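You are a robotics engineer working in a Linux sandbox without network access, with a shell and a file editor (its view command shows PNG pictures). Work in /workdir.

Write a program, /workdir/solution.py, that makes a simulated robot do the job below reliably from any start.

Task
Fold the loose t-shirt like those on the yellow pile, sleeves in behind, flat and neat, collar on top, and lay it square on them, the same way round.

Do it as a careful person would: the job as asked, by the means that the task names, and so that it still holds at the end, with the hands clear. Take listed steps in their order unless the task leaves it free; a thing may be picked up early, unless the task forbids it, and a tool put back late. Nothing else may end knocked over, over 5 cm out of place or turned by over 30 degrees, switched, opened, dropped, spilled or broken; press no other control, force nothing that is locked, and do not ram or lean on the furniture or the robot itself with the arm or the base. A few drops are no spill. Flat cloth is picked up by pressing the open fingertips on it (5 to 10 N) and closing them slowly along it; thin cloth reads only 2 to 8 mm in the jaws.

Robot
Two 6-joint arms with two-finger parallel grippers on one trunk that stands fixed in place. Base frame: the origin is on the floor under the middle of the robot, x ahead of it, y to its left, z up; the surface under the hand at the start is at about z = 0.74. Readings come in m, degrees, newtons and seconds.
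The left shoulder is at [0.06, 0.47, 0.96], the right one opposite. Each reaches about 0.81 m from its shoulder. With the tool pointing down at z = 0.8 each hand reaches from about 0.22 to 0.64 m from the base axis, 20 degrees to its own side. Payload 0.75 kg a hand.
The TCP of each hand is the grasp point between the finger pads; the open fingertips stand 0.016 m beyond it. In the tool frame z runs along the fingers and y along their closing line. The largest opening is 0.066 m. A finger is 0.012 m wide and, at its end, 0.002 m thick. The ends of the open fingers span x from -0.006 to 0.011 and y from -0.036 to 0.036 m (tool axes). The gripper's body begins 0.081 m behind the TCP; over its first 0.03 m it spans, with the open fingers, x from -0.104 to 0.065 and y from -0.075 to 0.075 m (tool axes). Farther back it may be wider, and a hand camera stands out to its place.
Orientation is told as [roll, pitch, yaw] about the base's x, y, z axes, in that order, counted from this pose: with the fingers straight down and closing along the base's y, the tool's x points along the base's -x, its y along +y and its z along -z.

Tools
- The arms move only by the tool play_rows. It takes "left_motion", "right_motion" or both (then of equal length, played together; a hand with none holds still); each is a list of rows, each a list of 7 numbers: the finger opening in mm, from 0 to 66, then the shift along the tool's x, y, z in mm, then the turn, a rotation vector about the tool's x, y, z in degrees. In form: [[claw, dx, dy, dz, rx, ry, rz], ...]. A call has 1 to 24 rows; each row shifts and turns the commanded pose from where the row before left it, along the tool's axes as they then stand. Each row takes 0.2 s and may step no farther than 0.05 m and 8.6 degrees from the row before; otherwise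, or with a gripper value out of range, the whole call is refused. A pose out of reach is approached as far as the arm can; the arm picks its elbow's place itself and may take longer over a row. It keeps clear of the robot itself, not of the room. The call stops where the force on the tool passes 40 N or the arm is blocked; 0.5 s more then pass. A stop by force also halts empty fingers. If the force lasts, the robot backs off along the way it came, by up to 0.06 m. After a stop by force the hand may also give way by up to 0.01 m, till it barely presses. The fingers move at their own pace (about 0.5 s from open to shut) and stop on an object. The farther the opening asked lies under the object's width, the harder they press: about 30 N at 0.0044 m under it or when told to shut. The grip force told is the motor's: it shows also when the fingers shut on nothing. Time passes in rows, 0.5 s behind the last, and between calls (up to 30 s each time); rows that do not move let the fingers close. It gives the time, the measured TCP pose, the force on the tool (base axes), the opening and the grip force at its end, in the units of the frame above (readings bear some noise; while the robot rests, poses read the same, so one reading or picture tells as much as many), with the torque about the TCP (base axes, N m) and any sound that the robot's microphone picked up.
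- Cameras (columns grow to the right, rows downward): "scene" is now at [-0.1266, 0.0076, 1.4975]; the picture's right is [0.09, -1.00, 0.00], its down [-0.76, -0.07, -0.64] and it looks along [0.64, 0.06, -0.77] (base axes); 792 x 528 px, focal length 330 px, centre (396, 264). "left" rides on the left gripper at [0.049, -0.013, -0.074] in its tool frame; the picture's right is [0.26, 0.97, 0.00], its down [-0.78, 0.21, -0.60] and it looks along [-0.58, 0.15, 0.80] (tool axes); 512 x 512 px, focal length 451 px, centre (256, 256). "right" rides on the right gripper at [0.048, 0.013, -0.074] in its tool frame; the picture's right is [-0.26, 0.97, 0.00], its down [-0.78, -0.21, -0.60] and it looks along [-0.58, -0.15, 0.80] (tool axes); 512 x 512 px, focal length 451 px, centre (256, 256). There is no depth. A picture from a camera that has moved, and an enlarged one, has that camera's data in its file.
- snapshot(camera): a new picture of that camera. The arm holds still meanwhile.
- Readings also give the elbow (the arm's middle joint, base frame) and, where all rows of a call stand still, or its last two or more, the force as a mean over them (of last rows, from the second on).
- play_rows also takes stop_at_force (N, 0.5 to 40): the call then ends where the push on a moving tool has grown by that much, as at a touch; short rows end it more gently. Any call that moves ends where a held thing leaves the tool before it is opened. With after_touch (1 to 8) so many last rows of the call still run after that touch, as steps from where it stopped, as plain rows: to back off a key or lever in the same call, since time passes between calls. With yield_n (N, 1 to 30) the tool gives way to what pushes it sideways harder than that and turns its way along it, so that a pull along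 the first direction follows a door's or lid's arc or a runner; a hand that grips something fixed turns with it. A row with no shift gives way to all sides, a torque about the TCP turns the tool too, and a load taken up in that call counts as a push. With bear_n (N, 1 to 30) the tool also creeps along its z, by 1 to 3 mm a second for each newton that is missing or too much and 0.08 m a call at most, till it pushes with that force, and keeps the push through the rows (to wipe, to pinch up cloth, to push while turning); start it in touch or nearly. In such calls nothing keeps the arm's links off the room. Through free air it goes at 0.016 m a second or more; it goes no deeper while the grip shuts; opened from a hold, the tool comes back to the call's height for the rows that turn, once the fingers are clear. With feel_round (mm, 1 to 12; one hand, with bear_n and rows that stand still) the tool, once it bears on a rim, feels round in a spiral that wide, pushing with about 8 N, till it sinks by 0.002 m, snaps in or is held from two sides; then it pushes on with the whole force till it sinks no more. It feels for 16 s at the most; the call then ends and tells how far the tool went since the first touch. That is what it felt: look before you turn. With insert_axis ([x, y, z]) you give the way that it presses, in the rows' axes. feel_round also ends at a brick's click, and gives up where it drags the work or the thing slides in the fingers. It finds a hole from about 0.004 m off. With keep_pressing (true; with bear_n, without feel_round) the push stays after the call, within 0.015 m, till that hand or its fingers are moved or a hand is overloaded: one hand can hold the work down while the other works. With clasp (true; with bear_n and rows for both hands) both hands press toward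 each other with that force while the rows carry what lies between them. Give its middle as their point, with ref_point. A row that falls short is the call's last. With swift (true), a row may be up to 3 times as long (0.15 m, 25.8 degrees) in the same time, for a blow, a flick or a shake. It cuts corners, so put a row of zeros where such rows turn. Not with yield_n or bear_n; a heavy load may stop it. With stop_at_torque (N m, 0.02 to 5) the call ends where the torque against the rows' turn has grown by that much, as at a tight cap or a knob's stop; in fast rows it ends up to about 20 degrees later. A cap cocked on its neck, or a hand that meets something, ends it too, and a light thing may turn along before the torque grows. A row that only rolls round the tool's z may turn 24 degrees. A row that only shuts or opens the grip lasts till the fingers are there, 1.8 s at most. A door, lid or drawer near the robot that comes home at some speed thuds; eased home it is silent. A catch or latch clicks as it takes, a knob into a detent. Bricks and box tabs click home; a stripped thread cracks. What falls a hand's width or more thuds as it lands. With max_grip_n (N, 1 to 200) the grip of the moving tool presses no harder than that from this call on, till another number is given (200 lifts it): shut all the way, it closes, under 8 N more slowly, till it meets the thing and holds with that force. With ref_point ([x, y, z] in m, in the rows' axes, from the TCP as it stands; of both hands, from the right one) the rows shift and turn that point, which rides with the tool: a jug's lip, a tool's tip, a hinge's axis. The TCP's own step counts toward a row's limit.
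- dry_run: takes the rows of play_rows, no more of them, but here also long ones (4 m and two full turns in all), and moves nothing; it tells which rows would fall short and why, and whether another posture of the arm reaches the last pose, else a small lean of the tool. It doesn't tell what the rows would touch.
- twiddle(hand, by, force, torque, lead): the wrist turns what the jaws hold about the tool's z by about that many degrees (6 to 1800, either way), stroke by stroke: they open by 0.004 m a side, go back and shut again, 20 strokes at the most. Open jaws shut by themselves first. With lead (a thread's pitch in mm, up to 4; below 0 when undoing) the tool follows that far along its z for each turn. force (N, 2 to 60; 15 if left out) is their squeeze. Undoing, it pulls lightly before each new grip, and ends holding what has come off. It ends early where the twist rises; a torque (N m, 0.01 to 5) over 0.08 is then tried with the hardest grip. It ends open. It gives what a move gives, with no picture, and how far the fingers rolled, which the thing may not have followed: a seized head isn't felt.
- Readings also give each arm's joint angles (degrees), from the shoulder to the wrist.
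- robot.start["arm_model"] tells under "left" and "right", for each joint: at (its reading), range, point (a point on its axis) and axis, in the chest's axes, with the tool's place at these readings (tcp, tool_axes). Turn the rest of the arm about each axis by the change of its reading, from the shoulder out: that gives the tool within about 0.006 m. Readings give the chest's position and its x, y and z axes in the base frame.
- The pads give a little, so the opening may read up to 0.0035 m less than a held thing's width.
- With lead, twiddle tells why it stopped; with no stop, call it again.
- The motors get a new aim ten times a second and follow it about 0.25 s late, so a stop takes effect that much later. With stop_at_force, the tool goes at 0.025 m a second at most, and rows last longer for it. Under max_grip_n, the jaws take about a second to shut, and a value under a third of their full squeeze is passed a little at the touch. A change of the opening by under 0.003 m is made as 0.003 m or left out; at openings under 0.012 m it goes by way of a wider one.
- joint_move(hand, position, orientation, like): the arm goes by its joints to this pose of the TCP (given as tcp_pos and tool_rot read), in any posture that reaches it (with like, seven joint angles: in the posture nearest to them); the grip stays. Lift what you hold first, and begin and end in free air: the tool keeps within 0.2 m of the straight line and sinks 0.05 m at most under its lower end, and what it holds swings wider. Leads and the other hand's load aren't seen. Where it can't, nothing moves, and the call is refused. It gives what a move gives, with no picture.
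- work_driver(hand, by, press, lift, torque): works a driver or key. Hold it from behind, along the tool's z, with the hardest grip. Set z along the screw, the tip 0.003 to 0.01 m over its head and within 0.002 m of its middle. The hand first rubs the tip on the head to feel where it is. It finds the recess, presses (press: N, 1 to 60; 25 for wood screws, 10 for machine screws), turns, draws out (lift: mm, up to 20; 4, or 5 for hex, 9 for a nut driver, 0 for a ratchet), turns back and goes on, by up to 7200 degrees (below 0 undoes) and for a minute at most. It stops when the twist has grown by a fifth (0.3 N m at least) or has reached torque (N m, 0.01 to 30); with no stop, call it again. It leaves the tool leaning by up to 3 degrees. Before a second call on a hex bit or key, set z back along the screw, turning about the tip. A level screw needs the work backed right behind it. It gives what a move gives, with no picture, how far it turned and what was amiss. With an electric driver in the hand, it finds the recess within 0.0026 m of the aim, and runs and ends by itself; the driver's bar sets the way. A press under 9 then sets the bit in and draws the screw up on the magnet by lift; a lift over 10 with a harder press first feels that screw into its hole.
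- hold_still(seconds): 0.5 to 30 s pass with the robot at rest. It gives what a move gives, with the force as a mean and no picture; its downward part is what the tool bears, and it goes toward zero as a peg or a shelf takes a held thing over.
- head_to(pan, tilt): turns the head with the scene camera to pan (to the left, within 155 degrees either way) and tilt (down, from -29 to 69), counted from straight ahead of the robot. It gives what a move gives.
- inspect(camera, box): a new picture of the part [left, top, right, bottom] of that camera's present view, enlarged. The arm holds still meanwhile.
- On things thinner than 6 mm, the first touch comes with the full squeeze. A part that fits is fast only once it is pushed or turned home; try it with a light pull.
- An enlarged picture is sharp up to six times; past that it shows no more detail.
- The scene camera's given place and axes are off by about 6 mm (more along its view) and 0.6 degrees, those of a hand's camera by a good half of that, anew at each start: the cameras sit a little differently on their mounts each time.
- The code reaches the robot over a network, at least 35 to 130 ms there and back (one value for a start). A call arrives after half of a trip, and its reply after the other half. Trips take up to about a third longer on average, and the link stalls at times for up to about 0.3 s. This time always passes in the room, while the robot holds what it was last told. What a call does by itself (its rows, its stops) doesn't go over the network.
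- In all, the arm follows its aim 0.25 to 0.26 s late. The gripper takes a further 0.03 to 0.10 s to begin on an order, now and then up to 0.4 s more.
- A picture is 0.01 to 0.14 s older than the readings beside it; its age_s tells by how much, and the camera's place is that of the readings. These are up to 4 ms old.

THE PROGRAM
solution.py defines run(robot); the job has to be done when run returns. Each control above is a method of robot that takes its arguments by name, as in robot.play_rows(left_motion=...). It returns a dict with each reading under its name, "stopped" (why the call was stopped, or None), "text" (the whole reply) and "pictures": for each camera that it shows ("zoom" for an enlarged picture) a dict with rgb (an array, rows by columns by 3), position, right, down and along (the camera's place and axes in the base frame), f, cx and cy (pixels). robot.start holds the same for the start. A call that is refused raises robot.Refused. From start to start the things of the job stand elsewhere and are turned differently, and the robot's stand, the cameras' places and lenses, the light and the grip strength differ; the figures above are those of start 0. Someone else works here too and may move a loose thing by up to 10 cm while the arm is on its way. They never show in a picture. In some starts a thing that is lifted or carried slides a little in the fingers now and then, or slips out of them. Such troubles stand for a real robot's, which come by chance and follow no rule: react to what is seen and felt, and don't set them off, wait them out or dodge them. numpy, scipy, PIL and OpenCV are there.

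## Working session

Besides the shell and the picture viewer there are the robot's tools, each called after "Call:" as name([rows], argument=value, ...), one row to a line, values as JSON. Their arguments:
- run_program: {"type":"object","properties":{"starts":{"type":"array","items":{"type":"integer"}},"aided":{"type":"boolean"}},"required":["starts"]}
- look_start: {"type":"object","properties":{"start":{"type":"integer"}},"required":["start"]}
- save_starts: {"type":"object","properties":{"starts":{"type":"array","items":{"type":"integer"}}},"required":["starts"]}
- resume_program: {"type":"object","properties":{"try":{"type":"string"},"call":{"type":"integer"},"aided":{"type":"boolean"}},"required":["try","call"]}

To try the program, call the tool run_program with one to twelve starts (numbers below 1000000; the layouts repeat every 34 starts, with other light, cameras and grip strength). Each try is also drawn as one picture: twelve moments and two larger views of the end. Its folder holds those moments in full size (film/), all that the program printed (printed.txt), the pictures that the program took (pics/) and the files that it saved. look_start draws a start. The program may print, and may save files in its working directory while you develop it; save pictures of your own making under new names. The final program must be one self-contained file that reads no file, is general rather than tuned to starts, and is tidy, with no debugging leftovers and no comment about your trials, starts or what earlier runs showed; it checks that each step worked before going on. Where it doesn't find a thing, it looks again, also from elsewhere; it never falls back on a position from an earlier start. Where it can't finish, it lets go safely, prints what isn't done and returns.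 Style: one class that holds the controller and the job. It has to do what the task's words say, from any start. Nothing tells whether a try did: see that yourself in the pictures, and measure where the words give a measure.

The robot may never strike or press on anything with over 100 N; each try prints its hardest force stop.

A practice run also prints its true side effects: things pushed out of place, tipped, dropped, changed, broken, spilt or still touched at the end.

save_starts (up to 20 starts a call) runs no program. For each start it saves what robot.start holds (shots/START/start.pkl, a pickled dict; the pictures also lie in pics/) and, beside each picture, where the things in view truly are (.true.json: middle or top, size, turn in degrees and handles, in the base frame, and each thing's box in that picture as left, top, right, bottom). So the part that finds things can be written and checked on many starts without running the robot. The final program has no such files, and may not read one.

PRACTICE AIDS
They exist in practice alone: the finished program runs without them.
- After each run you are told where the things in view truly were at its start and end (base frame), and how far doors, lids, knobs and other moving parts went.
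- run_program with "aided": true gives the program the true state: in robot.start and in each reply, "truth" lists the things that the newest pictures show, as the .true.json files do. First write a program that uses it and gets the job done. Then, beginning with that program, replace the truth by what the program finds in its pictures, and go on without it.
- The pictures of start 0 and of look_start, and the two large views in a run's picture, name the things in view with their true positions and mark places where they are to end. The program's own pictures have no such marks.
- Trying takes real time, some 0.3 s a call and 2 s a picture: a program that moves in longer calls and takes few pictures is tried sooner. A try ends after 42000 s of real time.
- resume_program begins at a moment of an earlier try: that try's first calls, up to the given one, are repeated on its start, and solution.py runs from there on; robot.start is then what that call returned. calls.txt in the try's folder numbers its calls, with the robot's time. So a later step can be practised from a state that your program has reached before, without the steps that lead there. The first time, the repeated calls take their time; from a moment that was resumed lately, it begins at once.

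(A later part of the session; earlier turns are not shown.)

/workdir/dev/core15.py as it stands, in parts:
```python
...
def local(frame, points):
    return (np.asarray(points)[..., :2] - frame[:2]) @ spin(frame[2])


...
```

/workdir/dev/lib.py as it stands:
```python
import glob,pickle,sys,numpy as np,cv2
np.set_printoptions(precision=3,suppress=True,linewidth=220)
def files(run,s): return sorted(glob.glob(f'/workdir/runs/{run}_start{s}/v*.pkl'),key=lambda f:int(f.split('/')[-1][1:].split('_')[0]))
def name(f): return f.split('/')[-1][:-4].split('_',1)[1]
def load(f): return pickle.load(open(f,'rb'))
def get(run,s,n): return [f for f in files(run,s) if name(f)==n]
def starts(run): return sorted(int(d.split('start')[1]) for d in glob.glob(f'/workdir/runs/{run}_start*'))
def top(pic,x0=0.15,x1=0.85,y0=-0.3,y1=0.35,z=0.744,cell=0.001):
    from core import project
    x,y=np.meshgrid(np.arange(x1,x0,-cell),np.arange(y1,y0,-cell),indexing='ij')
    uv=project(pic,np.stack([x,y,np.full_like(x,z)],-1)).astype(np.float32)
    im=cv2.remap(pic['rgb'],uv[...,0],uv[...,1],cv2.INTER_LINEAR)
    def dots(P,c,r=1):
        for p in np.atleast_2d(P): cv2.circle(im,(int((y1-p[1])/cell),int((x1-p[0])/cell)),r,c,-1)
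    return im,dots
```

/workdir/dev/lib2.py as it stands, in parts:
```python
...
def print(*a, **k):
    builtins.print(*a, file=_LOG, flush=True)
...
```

```bash
cd /workdir/dev; cat > t43.py <<'E'
"""shirt in the frame of the pile's top shirt after each stroke"""
from lib import *; from core import *
np.set_printoptions(precision=0,suppress=True,linewidth=250)
run=sys.argv[1]
def frames(T): return {round((p['centre'][2]-.75)/.021):np.r_[p['centre'][:2],(p['yaw']+45)%90-45] for p in T if p['name']=='folded t-shirt'}
for s in starts(run):
    print('--',open(f'/workdir/runs/{run}_start{s}/log.txt').readline().strip()); fs=files(run,s); P=None
    for f in fs:
        if name(f) in('Llook','Lhang','Slook','Llast'):
            T=load(f)['truth']; F=frames(T)
            if 2 in F: P=F[2]
            if name(f)!='Slook': continue
            t=[t for t in T if 'loose' in t['name']][0]; C=1000*local(P,np.array(t['corners'])); C=C[np.argsort(np.arctan2(C[:,1],C[:,0]))]
            print('  ',*C,'neck',1000*local(P,np.array(t['neck'])),round(1000*(t['neck'][2]-.802)),'top',round(1000*(t['top_z']-.802)))
E
python3 t43.py 017 | sed 's/\. */ /g; s/  */ /g'; cd ../runs; for s in 1 2 4 5 8 11 12 13 14 17 18 19; do echo -n "$s: "; grep -E "^(SETBACK|lift check|miss|lead|stack|Trace)" 017_start$s/log.txt | sed 's/  */ /g; s/False //; s/\(\.[0-9]*\)//g' | cut -c1-70 | tr '\n' ';'; echo; done; cd ../dev; python3 rows.py 017 260 1,2,4,5,8,11,12,13,14,17,18,19 Slook:0@0.41,0.17,0.81,0.17 Slook:1@0.41,0.17,0.81,0.17 Slook:-1@0.41,0.17,0.81,0.17 6
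```

```text
-- start 1 [('s', 0 022), ('s', 0 016)]
 [-109 -88 ] [ 79 -96 ] [92 79 ] [-109 89 ] neck [85 -9 ] 8 top 42
 [-109 -87 ] [ 86 -99 ] [91 82 ] [-107 90 ] neck [87 -7 ] 8 top 36
 [-107 -87 ] [ 89 -101 ] [92 85 ] [-103 92 ] neck [96 -8 ] 4 top 34
-- start 2 [('s', 0 016), ('s', 0 01), ('p', 0 008)]
 [-107 -86 ] [ 90 -94 ] [99 81 ] [-102 90 ] neck [97 5 ] 11 top 35
 [-107 -86 ] [ 90 -95 ] [87 96 ] [-102 91 ] neck [100 4 ] 7 top 32
 [-102 -87 ] [102 -89 ] [95 93 ] [-100 90 ] neck [106 7 ] 2 top 29
 [-103 -87 ] [102 -88 ] [95 94 ] [-100 90 ] neck [106 7 ] 2 top 30
-- start 4 [('s', 0 01), ('s', 0 004)]
 [-113 -79 ] [ 83 -90 ] [88 86 ] [-112 88 ] neck [85 -1 ] 8 top 36
 [-52 -94 ] [137 -73 ] [120 76 ] [-61 68 ] neck [116 -2 ] -23 top 65
 [ 69 -118 ] [242 -44 ] [182 93 ] [24 41 ] neck [200 17 ] -24 top 68
-- start 5 [('s', 0 022), ('s', 0 016), ('p', 0 008)]
 [-105 -82 ] [ 63 -105 ] [92 62 ] [-104 92 ] neck [ 74 -10 ] 13 top 41
 [-105 -82 ] [ 63 -106 ] [92 62 ] [-104 92 ] neck [ 74 -10 ] 13 top 41
 [-105 -82 ] [ 63 -106 ] [92 62 ] [-104 92 ] neck [ 74 -11 ] 12 top 40
 [-108 -79 ] [ 63 -106 ] [74 86 ] [-105 92 ] neck [ 74 -11 ] 12 top 40
-- start 8 [('s', 0 016), ('s', 0 01)]
 [-117 -73 ] [ 57 -99 ] [89 93 ] [-107 104 ] neck [ 81 -12 ] 10 top 39
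 [-104 -37 ] [ 64 -107 ] [114 82 ] [-55 128 ] neck [ 93 -25 ] 4 top 53
 [-94 -29 ] [ 82 -105 ] [123 74 ] [-34 135 ] neck [ 97 -29 ] 2 top 54
-- start 11 [('s', 0 01), ('s', 0 004), ('p', 0 008)]
 [-120 -71 ] [ 66 -90 ] [83 94 ] [-114 94 ] neck [83 -6 ] 7 top 36
 [-77 -64 ] [101 -98 ] [129 72 ] [-67 108 ] neck [120 -17 ] -14 top 55
 [-74 -65 ] [111 -95 ] [129 75 ] [-66 107 ] neck [122 -12 ] -19 top 55
 [-74 -65 ] [111 -95 ] [129 75 ] [-66 107 ] neck [122 -12 ] -19 top 55
-- start 12 [('s', 0 022), ('s', 0 016)]
 [-106 -94 ] [ 97 -94 ] [92 80 ] [-109 81 ] neck [97 -4 ] 7 top 42
 [-105 -91 ] [ 91 -103 ] [99 77 ] [-101 85 ] neck [103 -9 ] 3 top 33
 [-105 -91 ] [ 91 -104 ] [101 79 ] [-101 85 ] neck [104 -10 ] 2 top 29
-- start 13 [('s', 0 01), ('s', 0 004), ('p', 0 008)]
 [-98 -80 ] [ 54 -94 ] [76 92 ] [-122 99 ] neck [ 68 -13 ] 2 top 45
 [-74 -60 ] [ 64 -104 ] [95 86 ] [-78 124 ] neck [ 92 -17 ] 5 top 50
 [-80 -30 ] [ 68 -104 ] [103 82 ] [-69 127 ] neck [ 96 -17 ] 5 top 52
 [-80 -30 ] [ 68 -104 ] [103 82 ] [-69 127 ] neck [ 96 -17 ] 5 top 52
-- start 14 [('s', 0 016), ('s', 0 01), ('p', 0 008)]
 [ -97 -103 ] [ 96 -82 ] [90 78 ] [-109 70 ] neck [87 12 ] 13 top 38
 [ -96 -101 ] [ 98 -85 ] [86 92 ] [-103 74 ] neck [97 6 ] 11 top 33
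 [-82 -80 ] [109 -99 ] [135 66 ] [-58 93 ] neck [121 -8 ] -10 top 45
 [-86 -81 ] [109 -99 ] [135 67 ] [-59 93 ] neck [121 -8 ] -10 top 32
-- start 17 [('s', 0 01), ('s', 0 004)]
 [-117 -91 ] [ 81 -97 ] [81 84 ] [-113 86 ] neck [87 4 ] 6 top 41
 [-42 -61 ] [ 144 -109 ] [186 69 ] [ 11 116 ] neck [177 -13 ] 3 top 34
 [ 75 -82 ] [247 -98 ] [259 84 ] [87 95 ] neck [265 0 ] 3 top 48
-- start 18 [('s', 0 022), ('s', 0 016), ('p', 0 008)]
 [-111 -90 ] [ 82 -78 ] [100 90 ] [-107 87 ] neck [82 -3 ] 7 top 44
 [-107 -88 ] [ 92 -85 ] [100 89 ] [-101 90 ] neck [86 -4 ] 6 top 38
 [-104 -89 ] [ 97 -87 ] [100 89 ] [-99 89 ] neck [87 -3 ] 6 top 39
 [-106 -89 ] [ 97 -87 ] [100 89 ] [-103 87 ] neck [87 -3 ] 6 top 38
-- start 19 [('s', 0 016), ('s', 0 01)]
 [-114 -74 ] [ 79 -103 ] [ 93 103 ] [-101 102 ] neck [91 7 ] 9 top 42
 [-104 -84 ] [ 80 -106 ] [ 93 103 ] [-100 102 ] neck [93 6 ] 9 top 39
 [-85 -87 ] [114 -89 ] [103 91 ] [-82 92 ] neck [115 10 ] 0 top 54
1: lift check 125 -22;miss [-29 -7] [18 2] 1;lead [14 12] 6;miss [-24 -6 ] [8 1] -3;lead [21 14] 6;miss [-20 -4] [2 0] -4;stack [-5 0] [-14 1 9 10];
2: lift check 155 -28;miss [-54 9] [28 39] 2;lead [23 36 ] 6;miss [-28 11] [ 0 14] 3;lead [23 47] 6;miss [-22 9] [-2 6 ] 4;lead [23 52] 6;miss [-20 8] [-3 1] 4;stack [-0 9] [-8 1 13 17];
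4: SETBACK the cloth slips out of the fingers;lift check 113 -26;miss [-48 7] [10 22 ] -1;lead [ 8 28] 6;miss [-38 6] [ 7 12] 3;lead [14 38] 6;miss [-31 5] [4 3] 5;stack [65 -4] [-7 2 18 22];
5: lift check 157 -17;miss [-24 6] [ 3 -2] 8;miss [-41 -1] [21 13 ] 2;lead [5 4] -2;miss [-31 -0] [6 8] -3;lead [10 11] -2;miss [-25 -0] [0 3] -3;stack [-20 1 ] [-26 -1 5 10];
8: lift check 154 -38;miss [-26 0] [3 6] -3;lead [ 2 16] 6;miss [-25 0] [2 4] -2;stack [45 26] [-19 3 35 39];
11: SETBACK the fingers get no hold of the cloth;SETBACK the fingers get no hold of the cloth;lift check 120 -31;miss [-55 9] [29 33] 7;miss [-41 1] [15 14] 1;lead [26 40] -1;miss [-29 1] [3 0] 2;stack [40 12] [-30 3 22 29];
12: lift check 148 -28;miss [-45 18] [28 34] 13;miss [-32 2] [17 18] 0;lead [26 45] -7;miss [-17 2] [1 1] 1;stack [1 3] [-7 1 15 23];
13: SETBACK the fingers get no hold of the cloth;lift check 158 -29;miss [-19 8 ] [ 1 -8] 13;miss [-41 -2] [22 6] 6;lead [ 3 -7] -7;miss [-28 0] [ 4 -4 ] 5;stack [34 20] [-18 1 31 45 ];
14: lift check 136 -23;miss [-45 -2] [19 20] -4;lead [15 27] 6;miss [-31 -3] [16 2] 3;lead [28 29] 6;miss [-24 -1] [ 6 -5] 5;lead [33 29] 6;miss [-21 -0] [ 2 -8 ] 5;stack [25 9] [-15 2 19 29 ];
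17: lift check 125 -51;miss [-35 7] [ 7 27] -6;lead [ 5 33] 6;miss [-23 4] [0 9] -1;lead [ 6 36] 6;miss [-22 4] [0 6] 0;lead [ 6 36] 6;miss [-21 4] [-0 5] 0;lead [ 6 36] 6;miss [-21 3] [-1 5] -1;stack [8 8] [-17 1 18 21];
18: lift check 143 -34;miss [-33 2] [-4 -2] 0;lead [ 0 11] 6;miss [-33 2] [-3 -2] 1;stack [-12 1] [-12 0 9 11];
19: lift check 146 -43;miss [-20 -18] [9 0] -14;miss [-41 -7] [37 19] 2;lead [19 11] 20;miss [-26 -4] [19 5] 3;lead [34 16] 20;miss [-18 -1] [ 6 -1] 3;lead [40 16] 20;miss [-16 0] [ 2 -2] 2;stack [27 -3] [-20 3 19 22];
```

View /workdir/view/a.png

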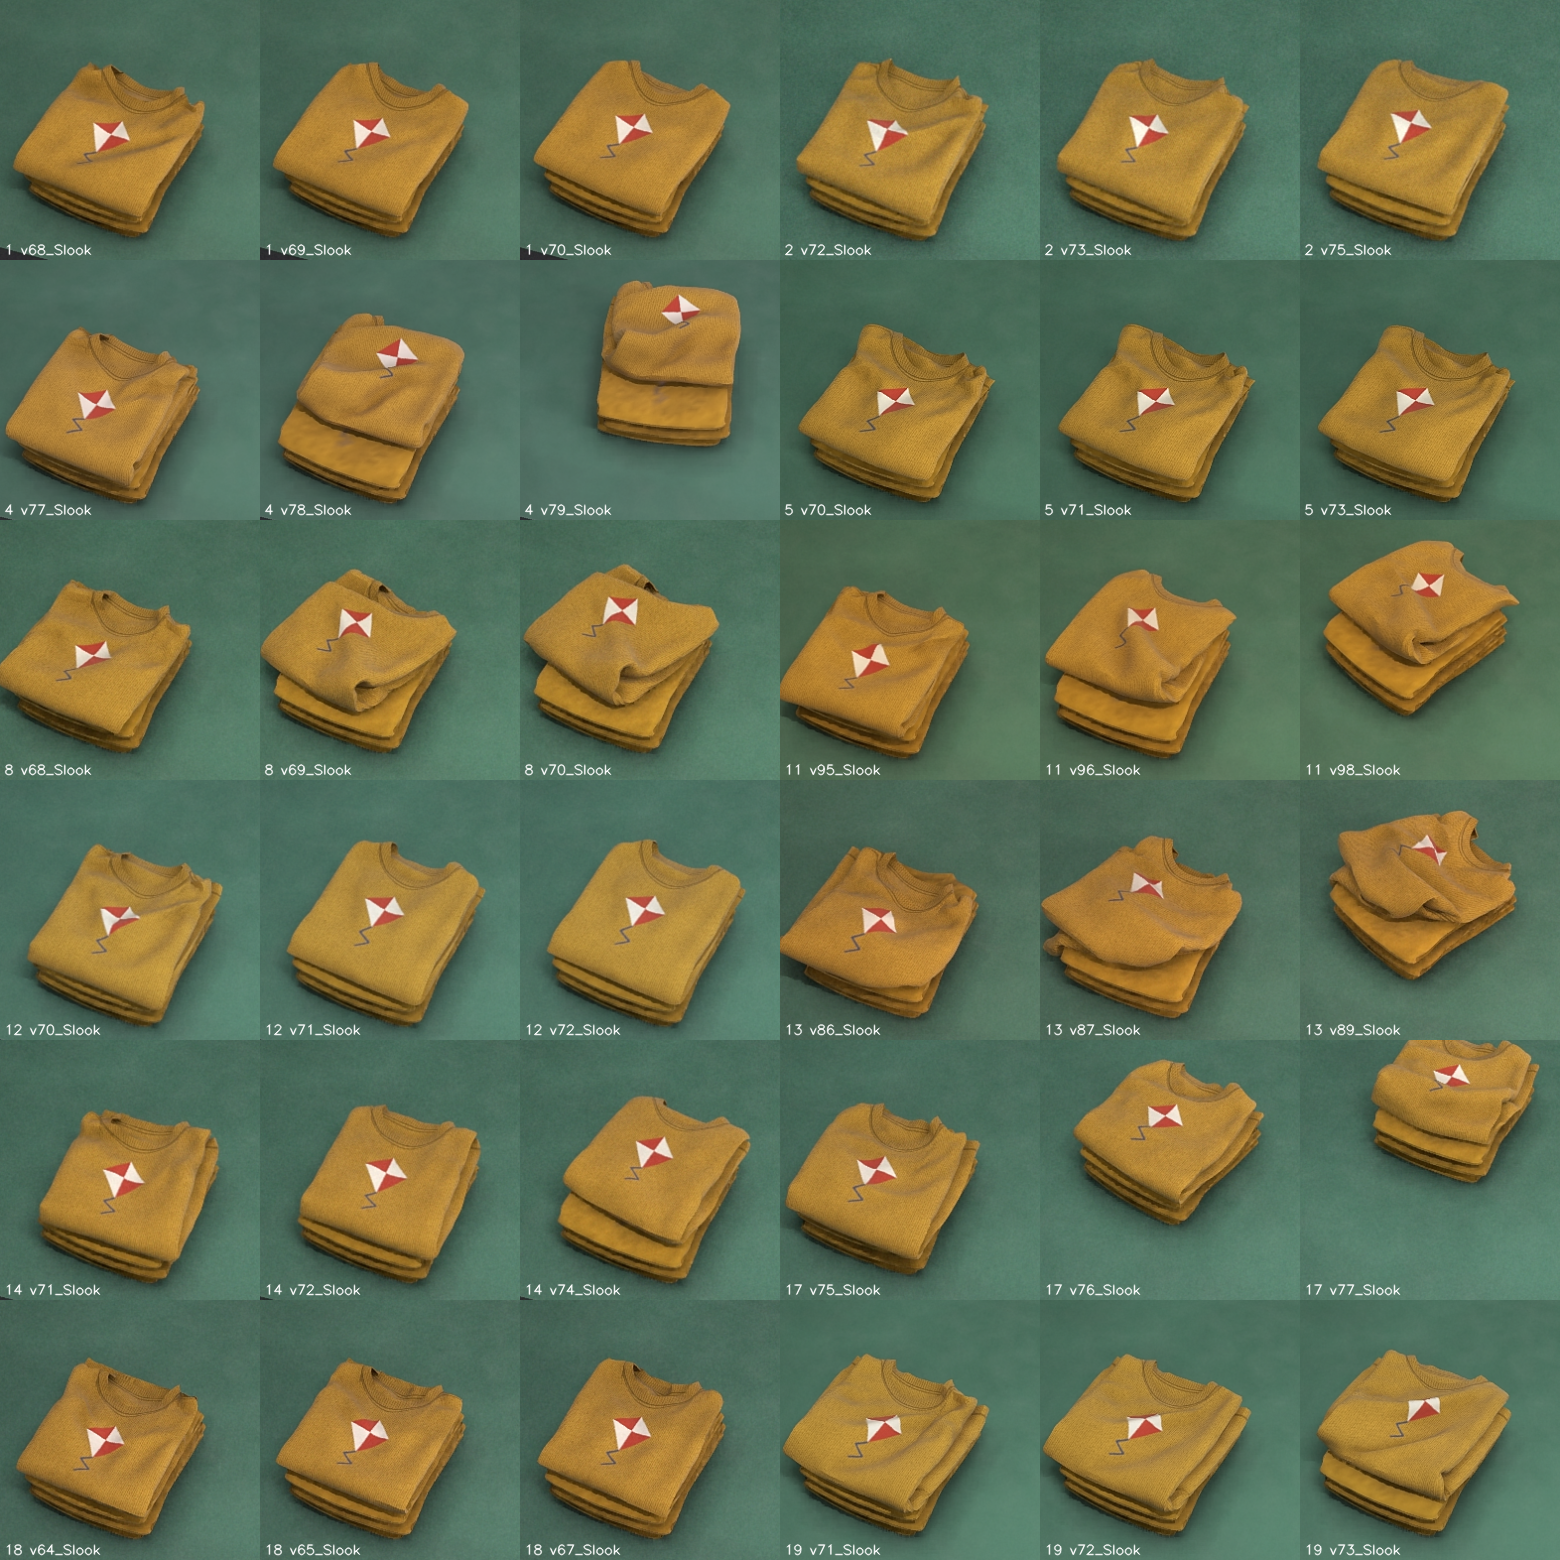

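```bash
cd /workdir; ls; ls dev; wc -l dev/core.py dev/job.py dev/devlog.py; ls runs | tail -20
```

```text
dev
pics
runs
shots
solution.py
start0
view
cat.py
core.py
core10.py
core13.py
core14.py
core15.py
core6.py
core8.py
core9.py
crop.py
devlog.py
devlog8.py
e1.py
e10.py
e11.py
e12.py
e13.py
e14.py
e15.py
e16.py
e2.py
e3.py
e4.py
e5.py
e6.py
e7.py
e8.py
e9.py
fake.py
fake2.py
fake3.py
geo.py
ids.py
ik.py
job.py
job10.py
job11.py
job13.py
job14.py
job15.py
job16.py
job6.py
job7.py
job8.py
job9.py
lib.py
lib2.py
mont.py
rows.py
show.py
t1.py
t10.py
t11.py
t12.py
t13.py
t14.py
t15.py
t16.py
t17.py
t18.py
t19.py
t2.py
t20.py
t21.py
t22.py
t23.py
t24.py
t25.py
t26.py
t27.py
t28.py
t29.py
t3.py
t30.py
t31.py
t32.py
t33.py
t34.py
t35.py
t36.py
t37.py
t38.py
t39.py
t4.py
t40.py
t41.py
t42.py
t43.py
t5.py
t6.py
t7.py
t8.py
t9.py
vis.py
  358 dev/core.py
  700 dev/job.py
   40 dev/devlog.py
 1098 total
016_start16
016_start19
016_start3
016_start4
016_start6
016_start7
016_start8
016_start9
017_start1
017_start11
017_start12
017_start13
017_start14
017_start17
017_start18
017_start19
017_start2
017_start4
017_start5
017_start8
```

```bash
cd /workdir/dev; cat core.py
```

```text
"""Fold the loose t-shirt and lay it on the pile of folded ones."""
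from dataclasses import dataclass
from itertools import permutations

import cv2
import numpy as np
from scipy.optimize import least_squares
from scipy.spatial import cKDTree
from scipy.spatial.transform import Rotation

HANDS = ("left", "right")
SIDE = {"left": 1, "right": -1}
SHOULDER = {"left": np.array([0.06, 0.47, 0.96]), "right": np.array([0.06, -0.47, 0.96])}
UP = np.array([0.0, 0.0, 1.0])
DOWNWARD = np.diag([-1.0, 1.0, -1.0])   # tool axes with the fingers straight down
TIP = np.array([0.004, 0.0, 0.016])     # the fingertips' middle, in tool axes
TABLE = 0.741


# Geometry. A frame is (x, y, yaw) on the table; in it, u runs along the yaw and v to its left.

def heading(deg):
    return np.array([np.cos(np.radians(deg)), np.sin(np.radians(deg)), 0.0])


def spin(deg):
    c, s, _ = heading(deg)
    return np.array([[c, -s], [s, c]])


def unit(v):
    return v / np.linalg.norm(v)


def flat(p, height=0.0):
    return np.array([p[0], p[1], TABLE + height])


def place(frame, u, v, height=0.0):
    return flat(np.asarray(frame[:2]) + spin(frame[2]) @ [u, v], height)


def local(frame, points):
    return (np.asarray(points)[..., :2] - frame[:2]) @ spin(frame[2])


def curve(points, share):
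    """A point of the Bezier curve with these control points."""
    while len(points) > 1:
        points = [a + share * (b - a) for a, b in zip(points, points[1:])]
    return points[0]


def veer(frame, length, swing):
    """The frame after it has gone sideways, to its left, along an arc."""
    chord = length * np.sinc(swing / 360) * heading(frame[2] + 90 + swing / 2)
    return frame + chord + swing * UP


def first_arc(frame, goal):
    """Length and swing of the first of up to three gentle arcs that take a frame sideways to the goal."""
    count = min(int(np.hypot(*(goal - frame)[:2]) / 0.125) + 1, 3)

    def misfit(x):
        end, cramped = frame, []
        for length, bend in x.reshape(-1, 2):
            end = veer(end, length, 560 * bend * length)
            cramped.append(2 * max(0.18 - place(end, -0.04, -0.225)[0], 0))     # the pushing hand, by the trunk
        return np.r_[(end - goal) * [1, 1, 0.001], cramped, 0.002 * x[1::2], 0.1 * np.diff(x[::2])]

    length, bend = least_squares(misfit, [0.08, 0] * count, bounds=([0, -1] * count, [0.16, 1] * count)).x[:2]
    return length, 560 * bend * length


def turn(axis, deg):
    return Rotation.from_rotvec(unit(np.asarray(axis, float)) * np.radians(deg)).as_matrix()


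def twist(a, b):
    """The rotation vector, in a's axes, that takes orientation a to b."""
    return Rotation.from_matrix(a.T @ b).as_rotvec()


def blend(a, b, share):
    return a @ Rotation.from_rotvec(twist(a, b) * share).as_matrix()


def tool(yaw, lean=0.0):
    """Fingers down, closing across the yaw and leaning so that they point along it."""
    return turn(UP, yaw) @ turn([0, 1, 0], -lean) @ DOWNWARD


def away(hand, point):
    return unit(flat(point) - flat(SHOULDER[hand]))


def give(hand, point):
    """How far a hand is sent beyond what it touches to press on it lightly; a stretched arm is softer."""
    return np.interp(np.linalg.norm(flat(point) - flat(SHOULDER[hand])), [0.38, 0.68], [0.007, 0.013])


def reaches(hand, tip, axes):
    wrist = tip - axes @ TIP - 0.2 * axes[:, 2] - SHOULDER[hand]
    out, up = np.hypot(*wrist[:2]), wrist[2]
    if up > 0.156 * out:
        return np.hypot(out, up) < 0.595
    return out < 0.3 or np.hypot(out - 0.302, up - 0.047) < 0.293


def within_reach(hand, tip, axes):
    """The pose, leaned away from the shoulder as far as it takes to reach it, or else drawn in."""
    hinge = np.cross(tip - SHOULDER[hand], UP)
    while not reaches(hand, tip, axes) and -axes[2, 2] > np.cos(np.radians(57)):
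        axes = turn(hinge, 1) @ axes
    tries = (tip - back * away(hand, tip) for back in np.arange(0, 0.15, 0.003))
    return next((t for t in tries if reaches(hand, t, axes)), tip), axes


def level(hand, tip, yaw, least=0):
    """A tool with both fingertips at one height that leans along its yaw as far as it takes to reach."""
    way = 1 if least else np.sign((tip - SHOULDER[hand]) @ heading(yaw))
    tries = [tool(yaw, way * deg) for deg in range(least, 48)]
    return next((t for t in tries if reaches(hand, tip + 0.014 * away(hand, tip), t)), tries[-1])


# Pictures

def project(pic, points):
    d = np.asarray(points, float) - pic["position"]
    uv = np.stack([d @ pic["right"], d @ pic["down"]], -1) / (d @ pic["along"])[..., None]
    return pic["f"] * uv + [pic["cx"], pic["cy"]]


def ground(pic, uv, z):
    uv = (np.asarray(uv, float) - [pic["cx"], pic["cy"]]) / pic["f"]
    ray = pic["along"] + uv[..., :1] * pic["right"] + uv[..., 1:] * pic["down"]
    return pic["position"] + ray * (z - pic["position"][2]) / np.minimum(ray[..., 2:], -1e-3)


def colours(rgb):
    """Masks of yellow cloth and of the green table."""
    r, g, b = cv2.split(cv2.GaussianBlur(rgb.astype(np.float32), (0, 0), 1.0) + 1)
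    yellow = (b < 0.52 * r) & (b < 0.68 * g) & (g > 0.55 * r) & (g < 0.97 * r)
    green = (g > 1.12 * r) & (g > 0.95 * b)
    lit = np.maximum(r, g)
    bright = np.percentile(lit[yellow | green], 70) if (yellow | green).any() else 255
    return yellow & (lit > 0.4 * bright), green & (lit > 0.25 * bright)


def border(pic, z):
    """Points where cloth meets bare table, on the plane at height z."""
    k = np.ones((3, 3), np.uint8)
    yellow, green = (cv2.morphologyEx(m.astype(np.uint8), cv2.MORPH_OPEN, k, iterations=2)
                     for m in colours(pic["rgb"]))
    v, u = np.nonzero((yellow - cv2.erode(yellow, k)) & cv2.dilate(green, k, iterations=6))
    points = ground(pic, np.stack([u, v], -1), z)[:, :2]
    return points[np.unique(np.round(points / 0.002), axis=0, return_index=True)[1]]


def outlines(pic, without=None, cell=0.002):
    """The silhouettes of the yellow things on the table, the largest first; a known one can be left out."""
    origin = np.array([0.14, -0.5])
    x, y = np.meshgrid(np.arange(origin[0], 0.9, cell), np.arange(origin[1], 0.8, cell))
    uv = project(pic, np.stack([x, y, np.full_like(x, TABLE)], -1)).astype(np.float32)
    mask = cv2.remap(colours(pic["rgb"])[0].astype(np.float32), uv[..., 0], uv[..., 1], cv2.INTER_LINEAR)
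    mask = cv2.morphologyEx((mask > 0.5).astype(np.uint8), cv2.MORPH_CLOSE, np.ones((3, 3), np.uint8))
    if without is not None:
        for thickness in (cv2.FILLED, 5):
            cv2.drawContours(mask, [np.round((without - origin) / cell).astype(np.int32)], 0, 0, thickness)
    found = [c[:, 0] * cell + origin for c in cv2.findContours(mask, cv2.RETR_EXTERNAL, cv2.CHAIN_APPROX_NONE)[0]]
    return sorted((c for c in found if area(c) > 0.015), key=area, reverse=True)


def find_print(pic, centre, z, cell=0.002):
    """The middle of the print on a shirt's front near this place, or None."""
    steps = np.arange(-0.09, 0.09, cell)
    x, y = np.meshgrid(centre[0] + steps, centre[1] + steps)
    uv = project(pic, np.stack([x, y, np.full_like(x, z)], -1)).astype(np.float32)
    rgb = cv2.remap(pic["rgb"], uv[..., 0], uv[..., 1], cv2.INTER_LINEAR)
    yellow, green = colours(rgb)
    if yellow.mean() < 0.3:
        return None
    ink = ~yellow & ~green & (rgb.max(2) > 0.75 * np.median(rgb.max(2)[yellow]))
    ink = cv2.morphologyEx(ink.astype(np.uint8), cv2.MORPH_OPEN, np.ones((3, 3), np.uint8))
    _, _, stats, middles = cv2.connectedComponentsWithStats(ink)
    sizes = stats[1:, cv2.CC_STAT_AREA] * cell ** 2
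    if not len(sizes) or not 0.0005 < sizes.max() < 0.006:
        return None
    return centre[:2] + steps[0] + middles[1 + sizes.argmax()] * cell


def find_fold(pic, frame, mark, z):
    """The line u(v) of the shirt's edge below its print: where it meets a shadow or the table. Or None."""
    u, v = np.meshgrid(mark[0] - np.arange(0.04, 0.125, 0.001), mark[1] + np.r_[-60:-22:2, 22:60:2] / 1000)
    points = np.stack([u, v], -1) @ spin(frame[2]).T + frame[:2]
    uv = project(pic, np.dstack([points, np.full_like(u, z)])).astype(np.float32)
    red = cv2.remap(cv2.GaussianBlur(pic["rgb"][..., 0].astype(np.float32), (0, 0), 1.0), uv[..., 0], uv[..., 1],
                    cv2.INTER_LINEAR)
    drop = red[:, 4:] / np.maximum(red[:, :-4], 1)
    edges = (drop < 0.84) & (red[:, 4:] < 0.7 * np.median(red[:, :15], axis=1, keepdims=True))
    u, v = u[0, 2 + edges.argmax(1)][edges.any(1)], v[edges.any(1), 0]
    if len(u) < 20:
        return None
    line = fit_line(v, u)
    return line if (np.abs(np.polyval(line, v) - u) < 0.005).sum() >= 20 else None


def area(outline):
    return cv2.contourArea(outline.astype(np.float32))


def centroid(outline):
    m = cv2.moments(outline.astype(np.float32) * 1000)
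    return np.array([m["m10"], m["m01"]]) / m["m00"] / 1000


def distances(points, others):
    return cKDTree(others).query(points)[0]


def measure_shirt(outline):
    """The frame (hem's middle, toward the collar) and the measures of a shirt that lies open."""
    middle = centroid(outline)
    tree = cKDTree(outline - middle)

    def lopsided(yaw):
        mirrored = ((outline[::3] - middle) @ spin(yaw) * [1, -1]) @ spin(yaw).T
        return np.minimum(tree.query(mirrored)[0], 0.03).mean()

    yaw = min(np.arange(0, 180, 2.0), key=lopsided)
    yaw = min(np.arange(yaw - 2, yaw + 2, 0.25), key=lopsided)
    uv = (outline - middle) @ spin(yaw)
    if uv[np.argmax(np.abs(uv[:, 1])), 0] < 0:
        yaw, uv = yaw - 180, -uv
    hem = np.median(uv[(uv[:, 0] < 0) & (np.abs(uv[:, 1]) < 0.1), 0])
    uv = uv - [hem, 0]
    length = uv[:, 0].max()
    half = np.median(np.abs(uv[np.abs(uv[:, 0] / length - 0.28) < 0.18, 1]))
    cuff = np.mean([uv[np.argmax(s * uv[:, 1] + 0.25 * uv[:, 0])] * [1, s] for s in (1, -1)], 0)
    frame = np.r_[middle + spin(yaw) @ [hem, 0], yaw]
    return frame, dict(outline=uv, length=length, half=half, cuff=cuff, lopsided=lopsided(yaw))


def register(model, points, about, span, swing=6.0, tol=0.004):
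    """The shift and the turn about a point that lay the model on the points, and the gaps that are left."""
    tree, seen = cKDTree(model - about), points - about

    def gaps(x):
        return tree.query((seen - x[:2]) @ spin(x[2]))[0]

    def cost(x):
        return np.minimum(gaps(x), 2 * tol).mean()

    grid = np.arange(-span, span + 1e-6, 0.004)
    starts = (np.array([x, y, a]) for x in grid for y in grid for a in np.arange(-swing, swing + 0.1, 6.0))
    best = min(starts, key=lambda x: cost(x) + 0.01 * np.hypot(*x[:2]))
    steps = np.array([[3, 0, 0], [0, 3, 0], [0, 0, 3000], [2, 2, 0], [2, -2, 0]]) / 1000
    for scale in (1, 0.5, 0.25, 0.12):
        for _ in range(10):
            better = min([best, *(best + scale * steps), *(best - scale * steps)], key=cost)
            if better is best:
                break
            best = better
    return best[:2], best[2], gaps(best)


def fit_line(a, b):
    line = np.array([0.0, np.median(b)])
    for tol in (0.03, 0.015, 0.008, 0.004):
        line = np.polyfit(a, b, 1, w=1 / (1 + ((b - np.polyval(line, a)) / tol) ** 2))
    return line


def fit_corners(outline, yaw):
    """Corners (back left, back right, front right, front left) and yaw of a four-sided outline."""
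    middle = centroid(outline)
    for _ in range(2):
        uv = (outline - middle) @ spin(yaw)
        low, high = np.percentile(uv, [4, 96], axis=0)
        n = (2 * uv - low - high) / (high - low)
        sides = [fit_line(*uv[(s * n[:, 1] > 0.3) & (np.abs(n[:, 0]) < 0.78)].T) for s in (1, -1)]
        ends = [fit_line(*uv[(s * n[:, 0] > 0.3) & (np.abs(n[:, 1]) < 0.7)].T[::-1]) for s in (-1, 1)]
        corners = []
        for side, end in ((sides[0], ends[0]), (sides[1], ends[0]), (sides[1], ends[1]), (sides[0], ends[1])):
            u = (end[0] * side[1] + end[1]) / (1 - end[0] * side[0])
            corners.append(middle + spin(yaw) @ [u, np.polyval(side, u)])
        yaw += np.degrees(np.arctan((sides[0][0] + sides[1][0]) / 2))
    return np.array(corners), yaw


def box_gaps(eye, outline, frame, size):
    """How far the outline's points lie outside the silhouette of a box on the table."""
    length, width, height = size
    foot = np.array([place(frame, u * length, v * width)[:2] for u in (-0.5, 0.5) for v in (-0.5, 0.5)])
    top = eye[:2] + (foot - eye[:2]) * (eye[2] - TABLE) / (eye[2] - TABLE - height)
    points = np.vstack([foot, top])
    hull = points[cv2.convexHull(points.astype(np.float32), returnPoints=False)[:, 0]]
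    edges = np.roll(hull, -1, 0) - hull
    normals = edges[:, ::-1] * [1, -1] / np.linalg.norm(edges, axis=1)[:, None]
    return (outline @ normals.T - (hull * normals).sum(1)).max(1)


def fit_box(eye, outline, size=None, about=0.0):
    """The frame, with a yaw about this one, and the size of the box whose silhouette is the outline."""
    middle = centroid(outline)
    guess = np.array([0.19, 0.17, 0.063] if size is None else size)
    trust = 2.0 if size is None else 30.0
    normals = (np.roll(outline, -5, 0) - np.roll(outline, 5, 0))[:, ::-1] * [1, -1]
    normals *= np.sign(((outline - middle) * normals).sum(1, keepdims=True))
    foot = normals @ unit(eye[:2] - middle) > 0.2 * np.linalg.norm(normals, axis=1)
    weights = np.where(foot, 1.0, 0.3)

    def misfit(x):
        return np.r_[(weights * box_gaps(eye, outline, x[:3] * [1, 1, 300], x[3:]))[::2], (x[3:] - guess) * trust]

    fits = [least_squares(misfit, np.r_[middle, yaw / 300, guess], loss="soft_l1", f_scale=0.003)
            for yaw in (-60, -20, 20, 60)]
    best = min(fits, key=lambda fit: fit.cost)
    (x, y, yaw), size = best.x[:3] * [1, 1, 300], best.x[3:]
    if size[0] < size[1]:
        yaw, size = yaw + 90, size[[1, 0, 2]]
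    return np.array([x, y, (yaw - about + 45) % 90 - 45 + about]), size


def mount_error(pic, tip, axes, gap):
    """How far right and down a hand camera sits off its stated place, by where the fingertips show."""
    r, g, b = cv2.split(cv2.GaussianBlur(pic["rgb"].astype(np.float32), (0, 0), 1.2))
    tint = np.maximum(r, g) - np.minimum(r, b)
    corners = np.array([tip + axes @ [0.007, s * gap / 2, 0.0] for s in (-1, 1)])
    offsets = []
    for uv, way in zip(project(pic, corners), ([0.6, -0.8], [-0.6, -0.8])):
        left, top = np.maximum(uv.astype(int) - 45, 0)
        patch = tint[top:top + 90, left:left + 90]
        if not patch.size:
            return None
        low, middle, high = np.percentile(patch, [2, 45, 80])
        finger = (patch < low + 0.4 * (high - low)).astype(np.uint8)
        finger = np.argwhere(cv2.morphologyEx(finger, cv2.MORPH_OPEN, np.ones((3, 3), np.uint8)))[:, ::-1]
        if len(finger) < 50 or middle < low + 0.6 * (high - low):
            return None
        offsets.append(finger[np.argmax(finger @ way)] + [left, top] - uv)
    if np.linalg.norm(offsets[0] - offsets[1]) > 20 or np.abs(offsets).max() > 43:
        return None
    return -np.mean(offsets, 0) * ((tip - pic["position"]) @ pic["along"]) / pic["f"]


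def find_tips(pic, tip, axes):
    """How far ahead of their reading, the way they lean, the head camera shows the fingertips; or None."""
    way = unit(axes[:, 2] * [1, 1, 0])
    ahead, aside = np.meshgrid(np.arange(-0.04, 0.035, 0.001), np.arange(-0.05, 0.05, 0.001))
    uv = project(pic, tip + ahead[..., None] * way + aside[..., None] * np.cross(UP, way)).astype(np.float32)
    smooth = cv2.GaussianBlur(pic["rgb"].astype(np.float32), (0, 0), 0.8)
    r, g, b = cv2.split(cv2.remap(smooth, uv[..., 0], uv[..., 1], cv2.INTER_LINEAR))
    lit = np.maximum(r, g)
    grey = (lit - np.minimum(r, b) < 0.22 * lit + 4) & (lit < 0.6 * np.percentile(lit, 70))
    labels = cv2.connectedComponents(cv2.morphologyEx(grey.astype(np.uint8), cv2.MORPH_OPEN, np.ones((5, 5))))[1]
    fingers = np.isin(labels, np.setdiff1d(labels[:, 0], 0))
    return ahead[fingers].max() if fingers.any() and not fingers[:, -5:].any() else None
```

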